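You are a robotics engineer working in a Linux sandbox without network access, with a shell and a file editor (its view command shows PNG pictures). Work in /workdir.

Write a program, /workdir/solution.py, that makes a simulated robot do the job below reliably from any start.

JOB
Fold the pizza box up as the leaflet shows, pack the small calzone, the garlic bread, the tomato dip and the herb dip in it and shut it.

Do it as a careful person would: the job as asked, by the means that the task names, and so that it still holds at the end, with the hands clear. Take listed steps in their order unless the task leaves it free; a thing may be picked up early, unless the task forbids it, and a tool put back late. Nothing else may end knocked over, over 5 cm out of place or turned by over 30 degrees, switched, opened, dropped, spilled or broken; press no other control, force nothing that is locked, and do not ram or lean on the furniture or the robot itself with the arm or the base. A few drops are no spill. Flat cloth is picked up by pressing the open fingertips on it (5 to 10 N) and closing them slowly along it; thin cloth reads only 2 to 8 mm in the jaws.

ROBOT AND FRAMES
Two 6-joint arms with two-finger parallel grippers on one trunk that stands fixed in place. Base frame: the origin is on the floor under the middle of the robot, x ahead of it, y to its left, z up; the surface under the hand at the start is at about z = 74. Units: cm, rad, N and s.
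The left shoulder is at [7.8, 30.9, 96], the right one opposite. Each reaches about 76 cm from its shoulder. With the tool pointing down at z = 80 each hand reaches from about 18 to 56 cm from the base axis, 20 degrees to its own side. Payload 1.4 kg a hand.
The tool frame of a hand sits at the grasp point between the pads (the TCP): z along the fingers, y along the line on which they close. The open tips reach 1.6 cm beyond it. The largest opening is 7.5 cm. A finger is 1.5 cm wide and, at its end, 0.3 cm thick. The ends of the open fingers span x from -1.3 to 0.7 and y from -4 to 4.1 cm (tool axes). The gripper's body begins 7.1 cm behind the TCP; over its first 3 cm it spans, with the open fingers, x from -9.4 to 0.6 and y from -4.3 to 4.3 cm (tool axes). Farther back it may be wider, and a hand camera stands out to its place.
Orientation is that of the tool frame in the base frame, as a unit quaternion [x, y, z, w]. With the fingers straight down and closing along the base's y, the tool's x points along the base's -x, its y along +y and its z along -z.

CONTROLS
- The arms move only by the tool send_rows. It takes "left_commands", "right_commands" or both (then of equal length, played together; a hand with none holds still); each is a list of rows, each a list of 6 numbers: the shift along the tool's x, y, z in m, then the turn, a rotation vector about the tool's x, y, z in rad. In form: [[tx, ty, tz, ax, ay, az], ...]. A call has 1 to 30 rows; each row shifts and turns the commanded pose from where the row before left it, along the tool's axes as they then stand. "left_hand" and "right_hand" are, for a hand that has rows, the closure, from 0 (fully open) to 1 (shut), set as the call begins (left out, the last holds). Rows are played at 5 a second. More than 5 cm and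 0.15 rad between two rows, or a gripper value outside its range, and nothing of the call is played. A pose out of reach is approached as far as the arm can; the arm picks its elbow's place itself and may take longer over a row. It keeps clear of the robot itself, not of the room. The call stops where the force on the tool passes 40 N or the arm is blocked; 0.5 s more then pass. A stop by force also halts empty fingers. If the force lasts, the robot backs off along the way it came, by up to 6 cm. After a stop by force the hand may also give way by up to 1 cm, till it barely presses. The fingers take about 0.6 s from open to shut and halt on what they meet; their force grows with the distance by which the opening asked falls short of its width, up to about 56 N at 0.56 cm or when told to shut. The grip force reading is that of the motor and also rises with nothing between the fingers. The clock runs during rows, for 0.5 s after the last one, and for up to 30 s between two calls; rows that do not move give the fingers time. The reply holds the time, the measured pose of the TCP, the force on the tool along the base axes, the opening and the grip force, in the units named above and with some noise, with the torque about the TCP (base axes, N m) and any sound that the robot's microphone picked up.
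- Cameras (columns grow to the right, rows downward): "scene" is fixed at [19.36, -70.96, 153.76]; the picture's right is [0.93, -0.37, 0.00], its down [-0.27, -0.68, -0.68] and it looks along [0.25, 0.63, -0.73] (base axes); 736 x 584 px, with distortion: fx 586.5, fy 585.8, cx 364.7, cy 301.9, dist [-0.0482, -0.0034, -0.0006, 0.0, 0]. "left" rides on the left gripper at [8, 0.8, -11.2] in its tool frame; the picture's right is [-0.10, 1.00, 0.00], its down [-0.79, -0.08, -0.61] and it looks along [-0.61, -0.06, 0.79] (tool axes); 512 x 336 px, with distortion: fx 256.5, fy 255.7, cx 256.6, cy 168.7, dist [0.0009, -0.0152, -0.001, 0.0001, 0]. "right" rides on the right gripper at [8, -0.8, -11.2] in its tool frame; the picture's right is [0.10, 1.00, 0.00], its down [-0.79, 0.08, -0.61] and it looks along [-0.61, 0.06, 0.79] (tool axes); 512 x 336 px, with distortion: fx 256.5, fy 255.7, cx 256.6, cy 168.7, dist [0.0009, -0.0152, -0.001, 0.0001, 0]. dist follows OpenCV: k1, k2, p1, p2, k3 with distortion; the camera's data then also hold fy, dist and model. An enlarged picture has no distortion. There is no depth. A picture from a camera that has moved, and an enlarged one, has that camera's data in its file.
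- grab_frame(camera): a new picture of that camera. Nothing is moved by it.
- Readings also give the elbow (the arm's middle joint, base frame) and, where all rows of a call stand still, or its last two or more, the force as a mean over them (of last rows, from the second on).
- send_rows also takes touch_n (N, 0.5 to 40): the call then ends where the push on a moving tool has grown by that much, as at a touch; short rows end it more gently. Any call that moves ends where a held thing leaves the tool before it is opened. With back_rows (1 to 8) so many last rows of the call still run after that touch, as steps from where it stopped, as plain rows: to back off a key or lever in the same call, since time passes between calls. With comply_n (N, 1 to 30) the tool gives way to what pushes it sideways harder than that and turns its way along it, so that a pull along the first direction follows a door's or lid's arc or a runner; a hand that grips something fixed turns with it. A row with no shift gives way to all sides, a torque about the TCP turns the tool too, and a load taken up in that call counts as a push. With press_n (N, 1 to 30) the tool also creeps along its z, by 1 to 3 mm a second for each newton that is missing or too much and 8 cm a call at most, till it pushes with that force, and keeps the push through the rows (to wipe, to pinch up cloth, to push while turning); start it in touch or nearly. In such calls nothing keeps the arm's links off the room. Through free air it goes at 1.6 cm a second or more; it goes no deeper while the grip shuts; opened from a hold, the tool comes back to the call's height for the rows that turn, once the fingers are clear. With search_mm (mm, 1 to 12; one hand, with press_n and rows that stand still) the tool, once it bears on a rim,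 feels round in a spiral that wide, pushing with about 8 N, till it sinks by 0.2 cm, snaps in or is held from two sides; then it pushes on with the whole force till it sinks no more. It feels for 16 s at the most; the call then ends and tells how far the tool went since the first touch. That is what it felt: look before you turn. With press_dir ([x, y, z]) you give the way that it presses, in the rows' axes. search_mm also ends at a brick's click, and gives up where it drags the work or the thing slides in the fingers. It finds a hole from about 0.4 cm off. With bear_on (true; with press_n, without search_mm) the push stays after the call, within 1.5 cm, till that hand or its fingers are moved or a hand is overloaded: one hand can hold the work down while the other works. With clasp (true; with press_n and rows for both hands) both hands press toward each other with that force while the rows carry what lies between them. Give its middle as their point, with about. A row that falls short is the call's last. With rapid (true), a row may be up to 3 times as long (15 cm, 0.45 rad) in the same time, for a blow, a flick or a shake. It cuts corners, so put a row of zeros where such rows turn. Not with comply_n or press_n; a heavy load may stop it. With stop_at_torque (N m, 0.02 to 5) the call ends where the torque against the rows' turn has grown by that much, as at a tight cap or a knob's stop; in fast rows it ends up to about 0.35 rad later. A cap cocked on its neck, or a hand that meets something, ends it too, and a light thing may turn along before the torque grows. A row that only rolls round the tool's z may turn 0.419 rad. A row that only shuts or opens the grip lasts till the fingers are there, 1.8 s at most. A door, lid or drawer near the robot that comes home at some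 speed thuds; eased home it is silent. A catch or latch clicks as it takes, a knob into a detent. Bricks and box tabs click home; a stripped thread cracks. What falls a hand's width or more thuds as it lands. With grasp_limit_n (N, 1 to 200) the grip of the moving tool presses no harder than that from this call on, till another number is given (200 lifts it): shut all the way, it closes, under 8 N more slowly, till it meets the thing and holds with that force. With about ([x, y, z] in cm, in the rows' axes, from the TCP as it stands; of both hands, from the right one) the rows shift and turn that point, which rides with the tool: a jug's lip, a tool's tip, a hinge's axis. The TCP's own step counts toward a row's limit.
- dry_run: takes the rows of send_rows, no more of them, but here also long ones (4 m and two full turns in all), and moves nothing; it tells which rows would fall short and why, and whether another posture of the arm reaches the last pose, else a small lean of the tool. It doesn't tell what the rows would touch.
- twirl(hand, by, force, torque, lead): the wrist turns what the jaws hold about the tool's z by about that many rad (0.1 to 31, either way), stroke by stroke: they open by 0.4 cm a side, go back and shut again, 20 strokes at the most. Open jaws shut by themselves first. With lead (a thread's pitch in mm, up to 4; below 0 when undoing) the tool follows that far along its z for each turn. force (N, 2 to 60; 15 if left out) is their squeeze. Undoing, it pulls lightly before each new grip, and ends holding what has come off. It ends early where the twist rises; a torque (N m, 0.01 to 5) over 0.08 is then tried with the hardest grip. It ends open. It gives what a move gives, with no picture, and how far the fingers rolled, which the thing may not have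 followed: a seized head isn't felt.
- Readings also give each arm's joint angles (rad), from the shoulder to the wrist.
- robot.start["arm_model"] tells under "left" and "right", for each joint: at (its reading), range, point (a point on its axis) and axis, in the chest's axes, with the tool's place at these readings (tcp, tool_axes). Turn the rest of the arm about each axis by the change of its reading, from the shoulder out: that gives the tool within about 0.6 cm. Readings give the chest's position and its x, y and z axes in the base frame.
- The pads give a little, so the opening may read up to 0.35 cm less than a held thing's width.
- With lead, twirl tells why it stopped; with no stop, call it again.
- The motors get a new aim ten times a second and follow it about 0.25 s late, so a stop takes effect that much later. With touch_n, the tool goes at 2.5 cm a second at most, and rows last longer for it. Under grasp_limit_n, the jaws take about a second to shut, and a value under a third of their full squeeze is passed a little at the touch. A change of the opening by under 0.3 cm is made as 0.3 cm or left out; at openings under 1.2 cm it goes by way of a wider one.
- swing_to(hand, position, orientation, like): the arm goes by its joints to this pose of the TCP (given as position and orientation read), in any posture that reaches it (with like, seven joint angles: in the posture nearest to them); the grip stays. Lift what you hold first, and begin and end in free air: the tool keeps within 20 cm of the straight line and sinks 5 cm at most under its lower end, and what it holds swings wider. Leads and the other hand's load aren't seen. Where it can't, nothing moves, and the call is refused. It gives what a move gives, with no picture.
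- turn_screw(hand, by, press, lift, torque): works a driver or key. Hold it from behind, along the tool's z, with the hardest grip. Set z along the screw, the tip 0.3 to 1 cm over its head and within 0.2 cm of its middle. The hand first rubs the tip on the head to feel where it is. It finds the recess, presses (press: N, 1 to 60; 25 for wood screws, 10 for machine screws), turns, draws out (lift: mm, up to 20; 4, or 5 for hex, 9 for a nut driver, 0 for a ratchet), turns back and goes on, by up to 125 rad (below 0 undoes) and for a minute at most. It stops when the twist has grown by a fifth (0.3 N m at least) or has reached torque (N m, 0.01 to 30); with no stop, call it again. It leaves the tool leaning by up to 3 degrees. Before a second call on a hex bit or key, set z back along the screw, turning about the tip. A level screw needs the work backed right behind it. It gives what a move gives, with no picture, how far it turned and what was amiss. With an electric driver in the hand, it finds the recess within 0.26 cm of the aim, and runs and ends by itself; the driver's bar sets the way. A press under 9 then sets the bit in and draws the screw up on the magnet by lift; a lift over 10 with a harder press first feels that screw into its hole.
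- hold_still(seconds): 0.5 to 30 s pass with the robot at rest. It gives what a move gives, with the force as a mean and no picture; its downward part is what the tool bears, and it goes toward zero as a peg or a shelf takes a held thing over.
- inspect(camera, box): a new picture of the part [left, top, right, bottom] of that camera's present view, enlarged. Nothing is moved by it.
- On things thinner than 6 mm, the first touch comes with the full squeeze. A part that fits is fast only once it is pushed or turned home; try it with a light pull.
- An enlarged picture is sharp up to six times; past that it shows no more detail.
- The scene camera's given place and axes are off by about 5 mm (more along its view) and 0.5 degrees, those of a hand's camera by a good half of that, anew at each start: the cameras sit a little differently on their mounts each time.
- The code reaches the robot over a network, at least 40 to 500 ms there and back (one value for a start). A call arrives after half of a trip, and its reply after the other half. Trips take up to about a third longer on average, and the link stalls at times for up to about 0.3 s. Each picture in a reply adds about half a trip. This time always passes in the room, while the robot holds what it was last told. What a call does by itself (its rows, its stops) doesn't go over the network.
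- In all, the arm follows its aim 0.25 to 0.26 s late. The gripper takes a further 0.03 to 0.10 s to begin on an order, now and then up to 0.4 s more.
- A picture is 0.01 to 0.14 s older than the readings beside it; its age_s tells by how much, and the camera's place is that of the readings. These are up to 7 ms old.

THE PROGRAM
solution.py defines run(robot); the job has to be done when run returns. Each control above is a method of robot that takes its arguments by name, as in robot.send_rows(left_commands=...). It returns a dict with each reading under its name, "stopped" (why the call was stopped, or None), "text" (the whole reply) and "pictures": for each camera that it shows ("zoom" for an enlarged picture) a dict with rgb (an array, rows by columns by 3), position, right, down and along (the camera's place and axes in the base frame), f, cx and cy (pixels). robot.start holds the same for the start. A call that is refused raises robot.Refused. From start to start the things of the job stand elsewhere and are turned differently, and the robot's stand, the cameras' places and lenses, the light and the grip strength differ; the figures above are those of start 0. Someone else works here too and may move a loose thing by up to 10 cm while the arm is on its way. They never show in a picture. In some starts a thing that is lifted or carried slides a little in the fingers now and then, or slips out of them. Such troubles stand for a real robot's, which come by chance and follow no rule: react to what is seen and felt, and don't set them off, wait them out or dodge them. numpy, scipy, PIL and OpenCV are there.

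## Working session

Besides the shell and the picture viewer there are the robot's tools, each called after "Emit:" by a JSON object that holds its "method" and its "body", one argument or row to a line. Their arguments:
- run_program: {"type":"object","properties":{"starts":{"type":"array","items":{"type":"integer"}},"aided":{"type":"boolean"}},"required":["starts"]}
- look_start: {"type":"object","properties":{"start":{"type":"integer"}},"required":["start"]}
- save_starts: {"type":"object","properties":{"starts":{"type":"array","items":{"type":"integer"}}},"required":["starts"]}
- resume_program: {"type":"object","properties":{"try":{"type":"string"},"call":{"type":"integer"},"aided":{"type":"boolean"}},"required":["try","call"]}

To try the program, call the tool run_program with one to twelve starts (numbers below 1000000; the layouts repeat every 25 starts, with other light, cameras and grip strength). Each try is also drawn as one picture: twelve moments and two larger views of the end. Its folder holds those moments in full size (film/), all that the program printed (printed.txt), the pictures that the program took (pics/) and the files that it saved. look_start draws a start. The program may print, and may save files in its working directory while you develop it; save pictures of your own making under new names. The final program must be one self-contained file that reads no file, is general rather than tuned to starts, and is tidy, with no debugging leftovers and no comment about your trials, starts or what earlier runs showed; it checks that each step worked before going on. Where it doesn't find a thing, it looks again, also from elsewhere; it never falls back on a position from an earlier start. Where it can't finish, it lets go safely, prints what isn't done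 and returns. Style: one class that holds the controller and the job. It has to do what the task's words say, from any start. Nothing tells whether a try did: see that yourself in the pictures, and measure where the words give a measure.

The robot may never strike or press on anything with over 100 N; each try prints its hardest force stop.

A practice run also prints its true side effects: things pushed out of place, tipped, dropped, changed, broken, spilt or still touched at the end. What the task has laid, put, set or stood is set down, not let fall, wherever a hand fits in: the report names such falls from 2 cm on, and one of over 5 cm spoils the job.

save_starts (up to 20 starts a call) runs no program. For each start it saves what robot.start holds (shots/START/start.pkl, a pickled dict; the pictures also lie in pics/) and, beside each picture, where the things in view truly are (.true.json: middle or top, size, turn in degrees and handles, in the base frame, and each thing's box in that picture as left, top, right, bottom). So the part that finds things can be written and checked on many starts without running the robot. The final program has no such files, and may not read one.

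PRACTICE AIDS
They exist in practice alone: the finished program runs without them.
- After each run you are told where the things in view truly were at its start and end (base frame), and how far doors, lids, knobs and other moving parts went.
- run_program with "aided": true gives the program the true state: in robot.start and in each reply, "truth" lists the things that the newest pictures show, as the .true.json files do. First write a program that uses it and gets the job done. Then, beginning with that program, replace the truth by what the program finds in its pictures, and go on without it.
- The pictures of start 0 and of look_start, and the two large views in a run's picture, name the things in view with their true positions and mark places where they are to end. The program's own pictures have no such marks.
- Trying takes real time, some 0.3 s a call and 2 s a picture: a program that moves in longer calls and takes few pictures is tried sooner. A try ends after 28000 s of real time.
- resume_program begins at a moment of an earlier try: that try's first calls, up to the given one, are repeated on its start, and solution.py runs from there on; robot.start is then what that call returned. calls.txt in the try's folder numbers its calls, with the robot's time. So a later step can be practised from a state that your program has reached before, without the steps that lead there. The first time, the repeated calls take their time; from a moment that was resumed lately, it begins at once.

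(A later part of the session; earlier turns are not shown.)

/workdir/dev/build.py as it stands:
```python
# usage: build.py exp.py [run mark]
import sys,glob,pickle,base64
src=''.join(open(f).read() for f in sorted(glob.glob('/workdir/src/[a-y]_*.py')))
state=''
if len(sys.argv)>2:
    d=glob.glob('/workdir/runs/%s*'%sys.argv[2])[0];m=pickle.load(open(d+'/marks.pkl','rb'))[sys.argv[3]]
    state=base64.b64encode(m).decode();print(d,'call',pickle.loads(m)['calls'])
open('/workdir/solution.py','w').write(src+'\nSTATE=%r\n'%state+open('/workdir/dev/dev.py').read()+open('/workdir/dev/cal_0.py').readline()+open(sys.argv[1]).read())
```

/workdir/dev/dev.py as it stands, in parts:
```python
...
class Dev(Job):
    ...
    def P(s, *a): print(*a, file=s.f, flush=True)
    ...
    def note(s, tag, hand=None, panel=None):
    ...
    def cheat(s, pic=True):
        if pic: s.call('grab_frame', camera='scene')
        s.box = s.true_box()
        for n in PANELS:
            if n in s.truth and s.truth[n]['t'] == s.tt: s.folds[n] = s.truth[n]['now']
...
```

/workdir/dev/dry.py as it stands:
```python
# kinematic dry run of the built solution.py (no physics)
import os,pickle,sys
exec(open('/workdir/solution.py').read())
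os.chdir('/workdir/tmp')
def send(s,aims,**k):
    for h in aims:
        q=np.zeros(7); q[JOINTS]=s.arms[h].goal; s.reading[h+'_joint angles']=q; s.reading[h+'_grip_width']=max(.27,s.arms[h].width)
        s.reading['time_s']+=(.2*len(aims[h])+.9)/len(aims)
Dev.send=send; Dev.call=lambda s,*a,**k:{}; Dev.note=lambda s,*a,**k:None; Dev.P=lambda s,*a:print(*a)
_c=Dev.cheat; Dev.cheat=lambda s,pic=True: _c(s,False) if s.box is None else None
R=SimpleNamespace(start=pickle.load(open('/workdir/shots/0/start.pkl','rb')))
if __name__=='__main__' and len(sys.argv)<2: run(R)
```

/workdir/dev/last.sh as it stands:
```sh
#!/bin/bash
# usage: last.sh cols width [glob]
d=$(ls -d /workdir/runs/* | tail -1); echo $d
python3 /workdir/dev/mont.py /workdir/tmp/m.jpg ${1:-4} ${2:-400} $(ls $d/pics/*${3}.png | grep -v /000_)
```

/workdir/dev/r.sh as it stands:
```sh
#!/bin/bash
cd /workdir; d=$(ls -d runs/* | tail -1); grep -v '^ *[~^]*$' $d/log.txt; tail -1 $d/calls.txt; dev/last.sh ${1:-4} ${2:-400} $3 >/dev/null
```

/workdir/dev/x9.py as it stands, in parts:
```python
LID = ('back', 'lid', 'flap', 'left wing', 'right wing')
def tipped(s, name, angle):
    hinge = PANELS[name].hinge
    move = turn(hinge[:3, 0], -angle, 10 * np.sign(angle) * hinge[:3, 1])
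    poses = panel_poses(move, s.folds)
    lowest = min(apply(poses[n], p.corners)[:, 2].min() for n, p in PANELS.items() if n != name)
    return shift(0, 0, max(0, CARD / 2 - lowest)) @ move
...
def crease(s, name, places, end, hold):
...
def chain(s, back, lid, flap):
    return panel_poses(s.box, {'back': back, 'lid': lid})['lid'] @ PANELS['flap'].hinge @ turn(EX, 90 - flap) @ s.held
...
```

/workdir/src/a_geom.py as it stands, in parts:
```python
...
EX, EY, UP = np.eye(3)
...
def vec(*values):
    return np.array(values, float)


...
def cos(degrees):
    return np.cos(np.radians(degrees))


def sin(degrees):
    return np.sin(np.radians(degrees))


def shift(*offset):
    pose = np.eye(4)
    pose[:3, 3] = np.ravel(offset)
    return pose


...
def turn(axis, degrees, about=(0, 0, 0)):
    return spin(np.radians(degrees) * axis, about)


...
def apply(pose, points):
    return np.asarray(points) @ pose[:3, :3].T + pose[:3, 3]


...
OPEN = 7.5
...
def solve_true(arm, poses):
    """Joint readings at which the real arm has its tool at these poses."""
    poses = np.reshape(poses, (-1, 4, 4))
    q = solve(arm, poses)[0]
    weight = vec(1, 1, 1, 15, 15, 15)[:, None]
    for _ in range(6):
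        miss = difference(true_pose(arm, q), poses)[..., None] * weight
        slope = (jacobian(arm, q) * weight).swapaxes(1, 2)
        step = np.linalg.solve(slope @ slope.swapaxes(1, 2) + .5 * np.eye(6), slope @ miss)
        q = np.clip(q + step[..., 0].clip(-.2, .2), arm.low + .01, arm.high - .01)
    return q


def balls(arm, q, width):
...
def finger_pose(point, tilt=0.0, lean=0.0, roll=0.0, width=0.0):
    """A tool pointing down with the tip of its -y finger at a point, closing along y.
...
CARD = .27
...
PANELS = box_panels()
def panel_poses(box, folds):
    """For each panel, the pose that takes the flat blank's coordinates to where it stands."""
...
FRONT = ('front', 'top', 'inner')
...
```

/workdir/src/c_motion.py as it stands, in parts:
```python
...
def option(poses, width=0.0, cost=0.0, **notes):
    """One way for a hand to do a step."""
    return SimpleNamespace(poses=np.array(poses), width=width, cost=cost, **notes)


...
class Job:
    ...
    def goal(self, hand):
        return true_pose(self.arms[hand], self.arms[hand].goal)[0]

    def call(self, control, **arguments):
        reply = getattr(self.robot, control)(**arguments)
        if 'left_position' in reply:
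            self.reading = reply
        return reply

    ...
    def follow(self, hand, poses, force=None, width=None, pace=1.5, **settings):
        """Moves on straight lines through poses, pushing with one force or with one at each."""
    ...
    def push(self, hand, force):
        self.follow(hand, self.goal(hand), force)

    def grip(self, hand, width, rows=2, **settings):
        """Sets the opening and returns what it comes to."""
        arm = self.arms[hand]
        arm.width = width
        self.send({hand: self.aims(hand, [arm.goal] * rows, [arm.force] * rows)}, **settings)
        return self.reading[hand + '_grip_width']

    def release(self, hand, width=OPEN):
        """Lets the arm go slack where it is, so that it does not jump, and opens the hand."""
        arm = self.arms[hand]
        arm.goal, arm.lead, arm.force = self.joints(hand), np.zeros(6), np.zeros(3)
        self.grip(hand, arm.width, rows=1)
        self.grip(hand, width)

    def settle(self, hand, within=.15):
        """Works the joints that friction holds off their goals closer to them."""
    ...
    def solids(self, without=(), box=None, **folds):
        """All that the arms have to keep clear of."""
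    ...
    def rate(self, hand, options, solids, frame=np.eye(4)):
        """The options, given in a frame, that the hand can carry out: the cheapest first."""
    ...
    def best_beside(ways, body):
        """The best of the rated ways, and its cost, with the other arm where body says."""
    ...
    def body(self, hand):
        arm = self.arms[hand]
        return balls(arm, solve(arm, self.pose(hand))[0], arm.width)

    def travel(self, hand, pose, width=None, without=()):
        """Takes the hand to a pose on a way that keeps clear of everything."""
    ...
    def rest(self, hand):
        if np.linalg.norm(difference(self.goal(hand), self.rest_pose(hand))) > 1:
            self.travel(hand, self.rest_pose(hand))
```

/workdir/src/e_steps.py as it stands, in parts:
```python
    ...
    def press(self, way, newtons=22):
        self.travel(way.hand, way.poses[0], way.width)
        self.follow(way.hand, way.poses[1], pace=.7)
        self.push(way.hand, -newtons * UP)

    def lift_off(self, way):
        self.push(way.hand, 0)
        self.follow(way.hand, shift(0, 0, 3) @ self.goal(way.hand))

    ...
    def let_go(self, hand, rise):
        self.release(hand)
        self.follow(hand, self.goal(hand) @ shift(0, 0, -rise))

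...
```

```bash
cd /workdir
python3 - <<'E'
p='dev/x9.py';s=open(p).read()
s=s[:s.index('def up1')]+'''
def up2(s):
    s.follow('left', chain(s, 0, 0, 80), -5 * UP); s.folds.update(flap=80); s.let_go('right', 6); s.cheat()
    opts = [option([shift(0, y, z) @ turn(UP, 90) @ finger_pose(0, lean=-lean) for y, z in ((15.5, 7), (15.5, 1), (9.2, 1), (9.2, CARD + .2))], OPEN, (lean - 15) ** 2 / 100) for lean in (10, 15, 20, 25)]
    cost, w = s.best_beside(s.rate('right', opts, s.solids(('left back ear', 'right back ear')), s.box), s.body('left')); s.P(cost, (np.linalg.inv(s.box) @ w.poses[0])[:3, :3])
    s.travel('right', w.poses[0], OPEN); s.follow('right', w.poses[1]); s.settle('right'); s.follow('right', w.poses[2], pace=.8); s.settle('right', .3)
    s.follow('right', w.poses[3], pace=.7); s.push('right', -20 * UP); s.call('grab_frame', camera='right'); s.note('ears', 'right')
    for b in (15, 35, 50, 58):
        s.follow('left', chain(s, b, b / 6, 60), s.box[:3, :3] @ vec(0, cos(1.2 * b), sin(1.2 * b)) * 9); s.call('grab_frame', camera='left'); s.note('up %d' % b, 'left')
    s.call('hold_still', seconds=8)
    s.follow('left', [chain(s, b, 2, 60) for b in (45, 32)], 0); s.release('left'); s.follow('left', s.goal('left') @ shift(0, 0, -5))
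    s.push('right', 0); s.follow('right', shift(-2 * s.box[:3, 1] + 7 * UP) @ s.goal('right')); s.call('grab_frame', camera='right'); s.cheat(False); s.note('seen')
def lid_frame(s, back, lid): return panel_poses(np.eye(4), {'back': back, 'lid': lid})['lid'] @ PANELS['flap'].hinge
def shut1(s):
    s.folds.update(flap=60, back=30, lid=2)
    tops = [option([shift(0, -9.8, z) @ turn(UP, yaw) @ finger_pose(0, lean=lean) for z in (8, 5.4)], OPEN, lean ** 2 / 1500) for yaw in (90, 270) for lean in range(-36, 37, 12)]
    hold = s.rate('right', tops, s.solids(FRONT + ('left front ear', 'right front ear'), back=80, lid=50), s.box)[0]; s.press(hold, 15)
    ways = []
    for tilt, roll in itertools.product((30, 40, 50), (0, 180)):
        poses = [shift(apply(lid_frame(s, b, l), (0, u, n))) @ turn(UP, 180) @ finger_pose(0, max(tilt, t), 0, roll) for b, l, u, n, t in
                 ((30, 0, -3, -2.5, 50), (30, 0, 3.5, -2.5, 50), (45, 5, 3.5, -.4, 50), (60, 15, 3.5, -.4, 0), (72, 30, 3.5, -.4, 0), (82, 48, 3.5, -.3, 0), (86, 60, 3.5, -.3, 0), (88, 72, 3.5, -.3, 0))]
        ways.append(option(poses, 0, tilt / 100))
    w = s.rate('left', ways, s.solids(LID), s.box)[0]; s.P(w.cost)
    s.travel('left', w.poses[0], 0)
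    for rows in ([1, 2], [3, 4], [5], [6], [7]):
        if rows == [6]: s.lift_off(hold); s.folds.update(back=80, lid=50); s.travel('right', shift(-9 * s.box[:3, 1] + 3 * UP) @ s.goal('right'))
        s.follow('left', w.poses[rows], pace=1); s.call('grab_frame', camera='right'); s.note('shut', 'left')
    s.cheat(); s.note('seen')
STEPS = [up2, shut1]
'''
open(p,'w').write(s)
E
python3 dev/build.py dev/x9.py 054 flap && python3 dev/dry.py | tail -12
```

```text
/workdir/runs/054_start0 call 703
0.0 [[-0.   -1.    0.  ]
 [-0.97  0.    0.26]
 [-0.26  0.   -0.97]]
== up2: call 703, 775 s
1.6112459732359876
== shut1: call 703, 810 s
```

Emit:
{"method": "resume_program", "body": {
  "try": "054_start0",
  "call": 703,
  "aided": true
}}

```text
start 0: the program ran to its end; ended at 809 s after 67 calls; force stops 0; side effects: pz box front is still touched; pz box roll is still touched; picture: runs/055_start0/film.png
truly, at the start (base frame, cm): pizza box middle [47.5, -14.2, 74.1], turned -1.0 degrees; small calzone middle [54.0, 33.8, 76.5], turned 142.0 degrees; pizza box inside top [47.5, -14.0, 74.3], turned -1.0 degrees; garlic bread middle [43.7, 42.0, 76.2], turned 142.0 degrees; tomato dip middle [33.7, -41.8, 75.5], turned -107.0 degrees; herb dip middle [56.1, -43.2, 75.5], turned 125.0 degrees; serving board middle [49.4, 37.6, 74.5], turned 52.0 degrees; pizza box left side middle [35.4, -13.9, 74.1], turned to 0.0 degrees (shut 90.0, open 0.0); pizza box left front ear middle [35.1, -26.7, 74.1], turned to -0.0 degrees (shut 90.0, open 0.0); pizza box left back ear middle [35.7, -1.3, 74.1], turned to 0.0 degrees (shut 90.0, open 0.0); pizza box lid flap middle [48.4, 22.2, 74.1], turned to 0.0 degrees (shut 90.0, open 0.0); pizza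 box front wall middle [47.2, -26.8, 74.1], turned to -0.0 degrees (shut 90.0, open 0.0); pizza box back wall middle [47.8, -1.6, 74.1], turned to -0.0 degrees (shut 90.0, open 0.0); pizza box wall top middle [47.1, -29.6, 74.1], turned to -0.0 degrees (shut 90.0, open 0.0); pizza box inner wall middle [47.1, -32.4, 74.1], turned to 0.0 degrees (shut 90.0, open 0.0); pizza box left lid wing middle [37.0, 11.1, 74.1], turned to 0.0 degrees (shut 90.0, open 0.0)
truly, at the end (base frame, cm): pizza box middle [42.0, -10.5, 74.2], turned 22.0 degrees; small calzone middle [54.0, 33.8, 76.5], turned 142.0 degrees; pizza box inside top [42.0, -10.3, 74.3], turned 22.0 degrees; garlic bread middle [43.7, 42.0, 76.2], turned 142.0 degrees; tomato dip middle [33.7, -41.8, 75.5], turned -107.0 degrees; herb dip middle [56.1, -43.2, 75.5], turned 125.0 degrees; pizza box wall top middle [45.7, -19.6, 79.1], turned to 87.2 degrees (shut 90.0, open 0.0); pizza box front wall middle [45.8, -20.0, 76.6], turned to 89.4 degrees (shut 90.0, open 0.0); pizza box inner wall middle [45.5, -19.3, 76.7], turned to 92.0 degrees (shut 90.0, open 0.0); pizza box lid flap middle [30.4, 18.4, 87.7], turned to 32.3 degrees (shut 90.0, open 0.0); pizza box left side middle [33.0, -14.1, 76.6], turned to 89.1 degrees (shut 90.0, open 0.0); pizza box right side middle [51.0, -6.9, 76.6], turned to 89.0 degrees (shut 90.0, open 0.0); pizza box right lid wing middle [42.6, 13.3, 81.7], turned to 82.1 degrees (shut 90.0, open 0.0); pizza box lid middle [33.5, 10.6, 80.0], turned to 37.1 degrees (shut 90.0, open 0.0); pizza box right back ear middle [44.6, 2.1, 76.7], turned to 71.1 degrees (shut 90.0, open 0.0); pizza box left lid wing middle [24.7, 6.2, 81.6], turned to 69.9 degrees (shut 90.0, open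 0.0)
truly, parts that move: pizza box left side turns from 90 (shut) to 0 (open) degrees: 0 at the start, 0 to 89.1 on the way, 89.1 at the end; pizza box left front ear turns from 90 (shut) to 0 (open) degrees: -0 at the start, -0 to -0 on the way, -0 at the end; pizza box left back ear turns from 90 (shut) to 0 (open) degrees: 0 at the start, 0 to 155.4 on the way, 93 at the end; pizza box lid flap turns from 90 (shut) to 0 (open) degrees: 0 at the start, -7.2 to 111.2 on the way, 32.3 at the end; pizza box front wall turns from 90 (shut) to 0 (open) degrees: -0 at the start, -0 to 90.1 on the way, 89.4 at the end; pizza box back wall turns from 90 (shut) to 0 (open) degrees: -0 at the start, -2.5 to 12.6 on the way, -0.2 at the end; pizza box wall top turns from 90 (shut) to 0 (open) degrees: -0 at the start, -0 to 88.7 on the way, 87.2 at the end; pizza box inner wall turns from 90 (shut) to 0 (open) degrees: 0 at the start, 0 to 92.5 on the way, 92 at the end
```

```bash
cd /workdir && dev/r.sh 4 400
```

```text
0.0 [[-0.   -1.    0.  ]
 [-0.97  0.    0.26]
 [-0.26  0.   -0.97]]
ears r [-0.6 9. 0.1] e [-0.6 -0.2 -0.4] F [-0. 0. 23.] w7.49 pb=[39.6, -11.6, 74.1]/13/0 ls=89 lfe=90 lbe=119 fl=79 fr=89 to=87 in=92 lw=87 rfe=90 rs=89 rbe=71 rw=82
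up 15 l [ 2.8 34.5 9. ] e [-0.2 0.8 0. ] F [-1. -6. 0.] w0.20 pb=[39.5, -11.5, 74.1]/12/0 lbe=120 fl=61 ba=10 li=7
up 35 l [ 2.8 28.8 17.1] e [-0.2 0.4 -0.2] F [-5. -4. -8.] w0.20 fl=56 ba=12 li=33 rbe=72
up 50 l [11.7 13.2 23.1] e [ 0.6 0.1 -0.4] F [-4. 2. -4.] w0.31 pb=[46.1, -11.2, 74.1]/5/0 lbe=154 fl=1 ba=10 lw=59 li=81 rbe=71
up 58 l [12. 11.5 23.6] e [-0.3 5.4 -2.3] F [ -5. 13. -11.] w0.43 pb=[46.7, -11.2, 74.3]/4/1 lbe=155 fl=2 ba=12 lw=57 rbe=72
seen pb=[42.0, -10.5, 74.2]/22/0 lbe=93 fl=32 ba=0 lw=70 li=37 rbe=71
== up2: call 761, 795 s
Traceback (most recent call last):
  File "solution.py", line 945, in run
    if step.__name__ not in s.done: step(s); s.mark(step.__name__)
  File "solution.py", line 1056, in shut1
    w = s.rate('left', ways, s.solids(LID), s.box)[0]; s.P(w.cost)
IndexError: list index out of range
end
770 809.3 s grab_frame
```

View /workdir/tmp/m.jpg

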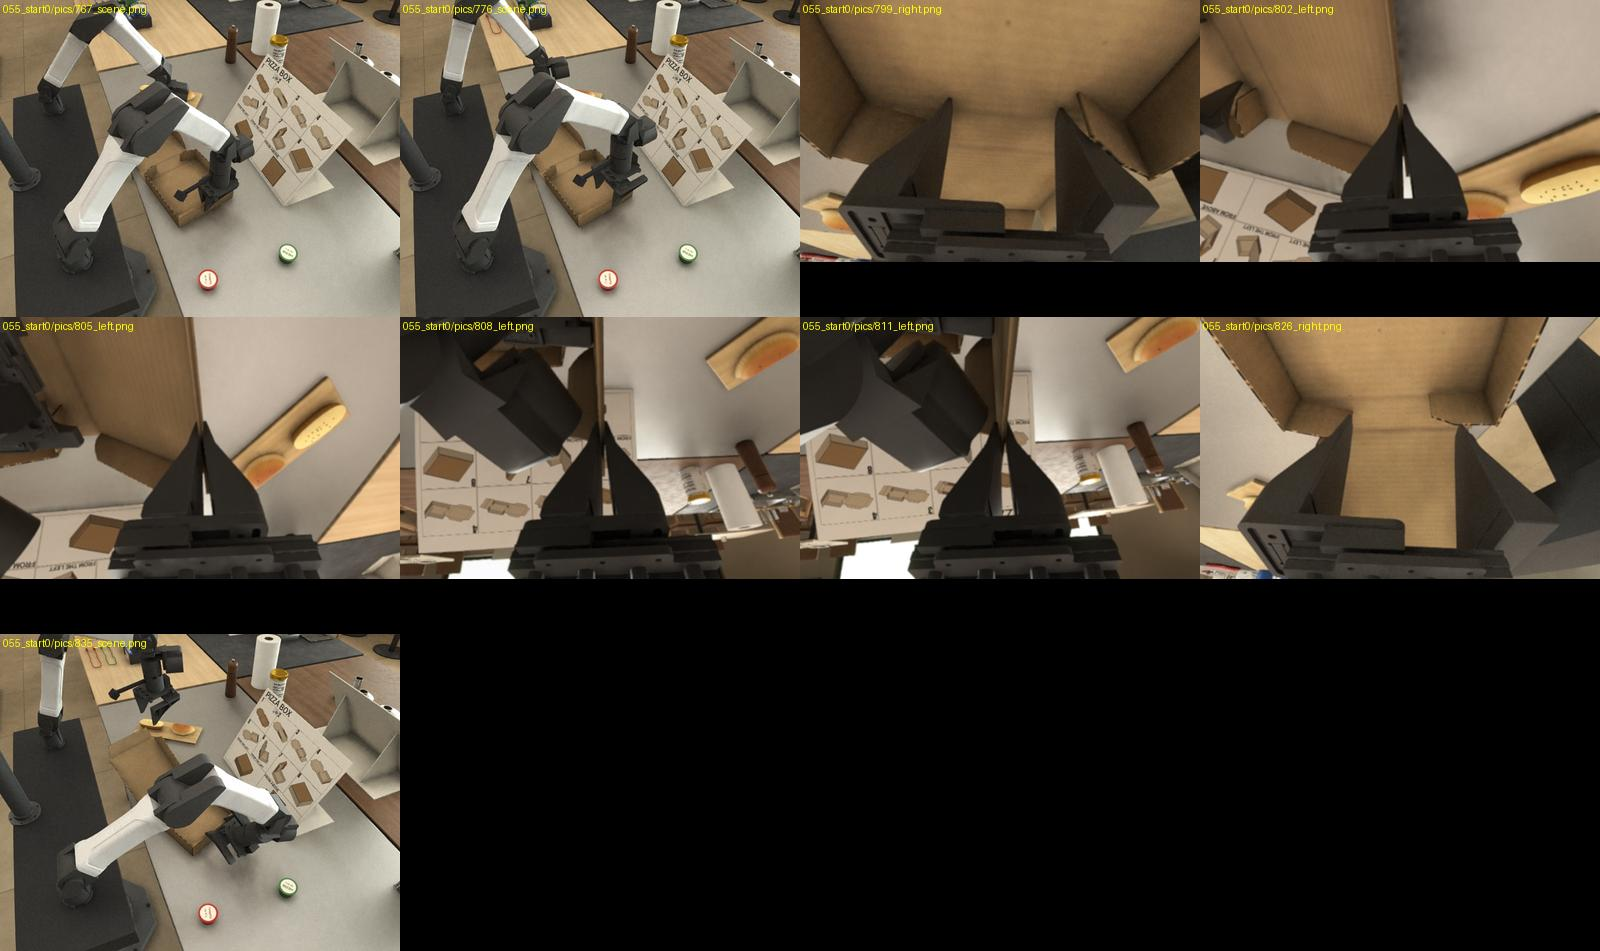

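```bash
cd /workdir
python3 - <<'E'
p='src/a_geom.py';s=open(p).read()
s=s.replace('''        q = np.clip(q + step[..., 0].clip(-.2, .2), arm.low + .01, arm.high - .01)
''','''        q = np.clip(q + step[..., 0].clip(-.2, .2), arm.low + .01, arm.high - .01)
    if abs(miss).max() > 1:
        raise RuntimeError('a pose is out of reach')
''');open(p,'w').write(s)
p='dev/x9.py';s=open(p).read()
a=s.index('def up2');b=s.index('def lid_frame')
s=s[:a]+'''
def twist_options(s, name, along, radius, leans, end):
    hinge = s.hinge(name); way = np.sign(hinge[1:3, 0].sum()); options = []
    for lean in leans:
        held = finger_pose(vec(along * way, 0, radius), 0, way * lean, 90 + 90 * way)
        turned = [turn(EX, 90 - a) @ held for a in (*np.linspace(s.folds.get(name, 0), end, 5), 90)]; away = shift(0, 0, -5.5)
        options.append(option(hinge @ [turned[0] @ away, *turned, turned[-1] @ away], 1., abs(90 - lean) / 100, lean=lean))
    return options
def back_ears(s):
    s.rest('left')
    s.follow('right', [s.flat @ tipped(s, 'flap', a) @ s.grasp for a in np.linspace(s.tip, 0, 4)[1:]], 0, pace=1); s.box = s.flat; s.cheat(); hand = 'left'
    for name in ('left back ear', 'right back ear'):
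        cost, w = s.best_beside(s.rate(hand, twist_options(s, name, -.5, 3.3, (105, 90, 75, 60), 152), s.solids((name, name.split()[0] + ' side')), s.box), s.body('right')); s.P(name, cost, w.lean)
        s.travel(hand, w.poses[0], 4); s.follow(hand, w.poses[1]); s.settle(hand, .3)
        s.grip(hand, 0, rows=3); s.note('shut', hand)
        s.follow(hand, w.poses[2:6]); s.settle(hand, .3); s.call('grab_frame', camera=hand); s.note('over', hand); s.call('hold_still', seconds=15)
        s.follow(hand, w.poses[6]); s.release(hand, 3); s.follow(hand, w.poses[7]); s.call('grab_frame', camera=hand); s.note('free', hand); s.folds[name] = 90
def flap(s):
    s.rest('left'); s.cheat(); crease(s, 'flap', (-3, 0, 3), 115, 8)
def up2(s):
    s.follow('left', chain(s, 0, 0, 65)); s.push('right', -10 * UP - 7 * s.box[:3, 1])
    for b in (20, 38):
        s.follow('left', chain(s, b, b / 8, 60), s.box[:3, :3] @ vec(0, cos(1.2 * b), sin(1.2 * b)) * 8); s.call('grab_frame', camera='left'); s.note('up %d' % b, 'left')
    s.call('hold_still', seconds=5)
    s.follow('left', chain(s, 20, 0, 60), 0); s.release('left'); s.follow('left', s.goal('left') @ shift(0, 0, -5))
    s.let_go('right', 6); s.cheat(); s.note('seen')
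'''+s[b:].replace('[up2, shut1]','[back_ears, flap, up2, shut1]').replace("flap=60, back=30","flap=60, back=19").replace("((30, 0, -3, -2.5, 50), (30, 0, 3.5, -2.5, 50),","((19, 0, -3, -1.5, 50), (19, 0, 1.5, -2.7, 50), (30, 2, 3, -1, 50),").replace("([1, 2], [3, 4], [5], [6], [7])","([1, 2, 3], [4, 5], [6], [7], [8])").replace("rows == [6]","rows == [7]")
open(p,'w').write(s)
E
python3 dev/build.py dev/x9.py 053 wing2 && python3 dev/dry.py | tail -12
```

```text
/workdir/runs/053_start0 call 672
left back ear 1.3313509668271628 90
Traceback (most recent call last):
  File "<string>", line 947, in run
  File "<string>", line 1049, in back_ears
AttributeError: 'NoneType' object has no attribute 'lean'
```

```bash
cd /workdir && ls dev src && wc -l src/* dev/*.py
```

```text
dev:
base.py
base0.py
begin.py
build.py
cal0.py
cal1.py
cal_0.py
cam.py
dev.py
dry.py
e1.py
e2.py
fit0.py
keys.py
last.sh
lay.py
map1.py
map2.py
mont.py
off.py
old_steps.py
poses.json
probe.py
r.sh
t.py
x1.py
x2.py
x3.py
x4.py
x5.py
x6.py
x7.py
x8.py
x9.py

src:
a_geom.py
c_motion.py
e_steps.py
   318 src/a_geom.py
   293 src/c_motion.py
   254 src/e_steps.py
   225 dev/base.py
    75 dev/base0.py
     6 dev/begin.py
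     8 dev/build.py
    24 dev/cal0.py
    16 dev/cal1.py
     2 dev/cal_0.py
    30 dev/cam.py
    84 dev/dev.py
    12 dev/dry.py
    25 dev/e1.py
    30 dev/e2.py
    75 dev/fit0.py
     7 dev/keys.py
    12 dev/lay.py
    24 dev/map1.py
    19 dev/map2.py
    15 dev/mont.py
     4 dev/off.py
   228 dev/old_steps.py
    16 dev/probe.py
     5 dev/t.py
    24 dev/x1.py
    29 dev/x2.py
    36 dev/x3.py
    25 dev/x4.py
    28 dev/x5.py
    54 dev/x6.py
    19 dev/x7.py
    31 dev/x8.py
   127 dev/x9.py
  2180 total
```

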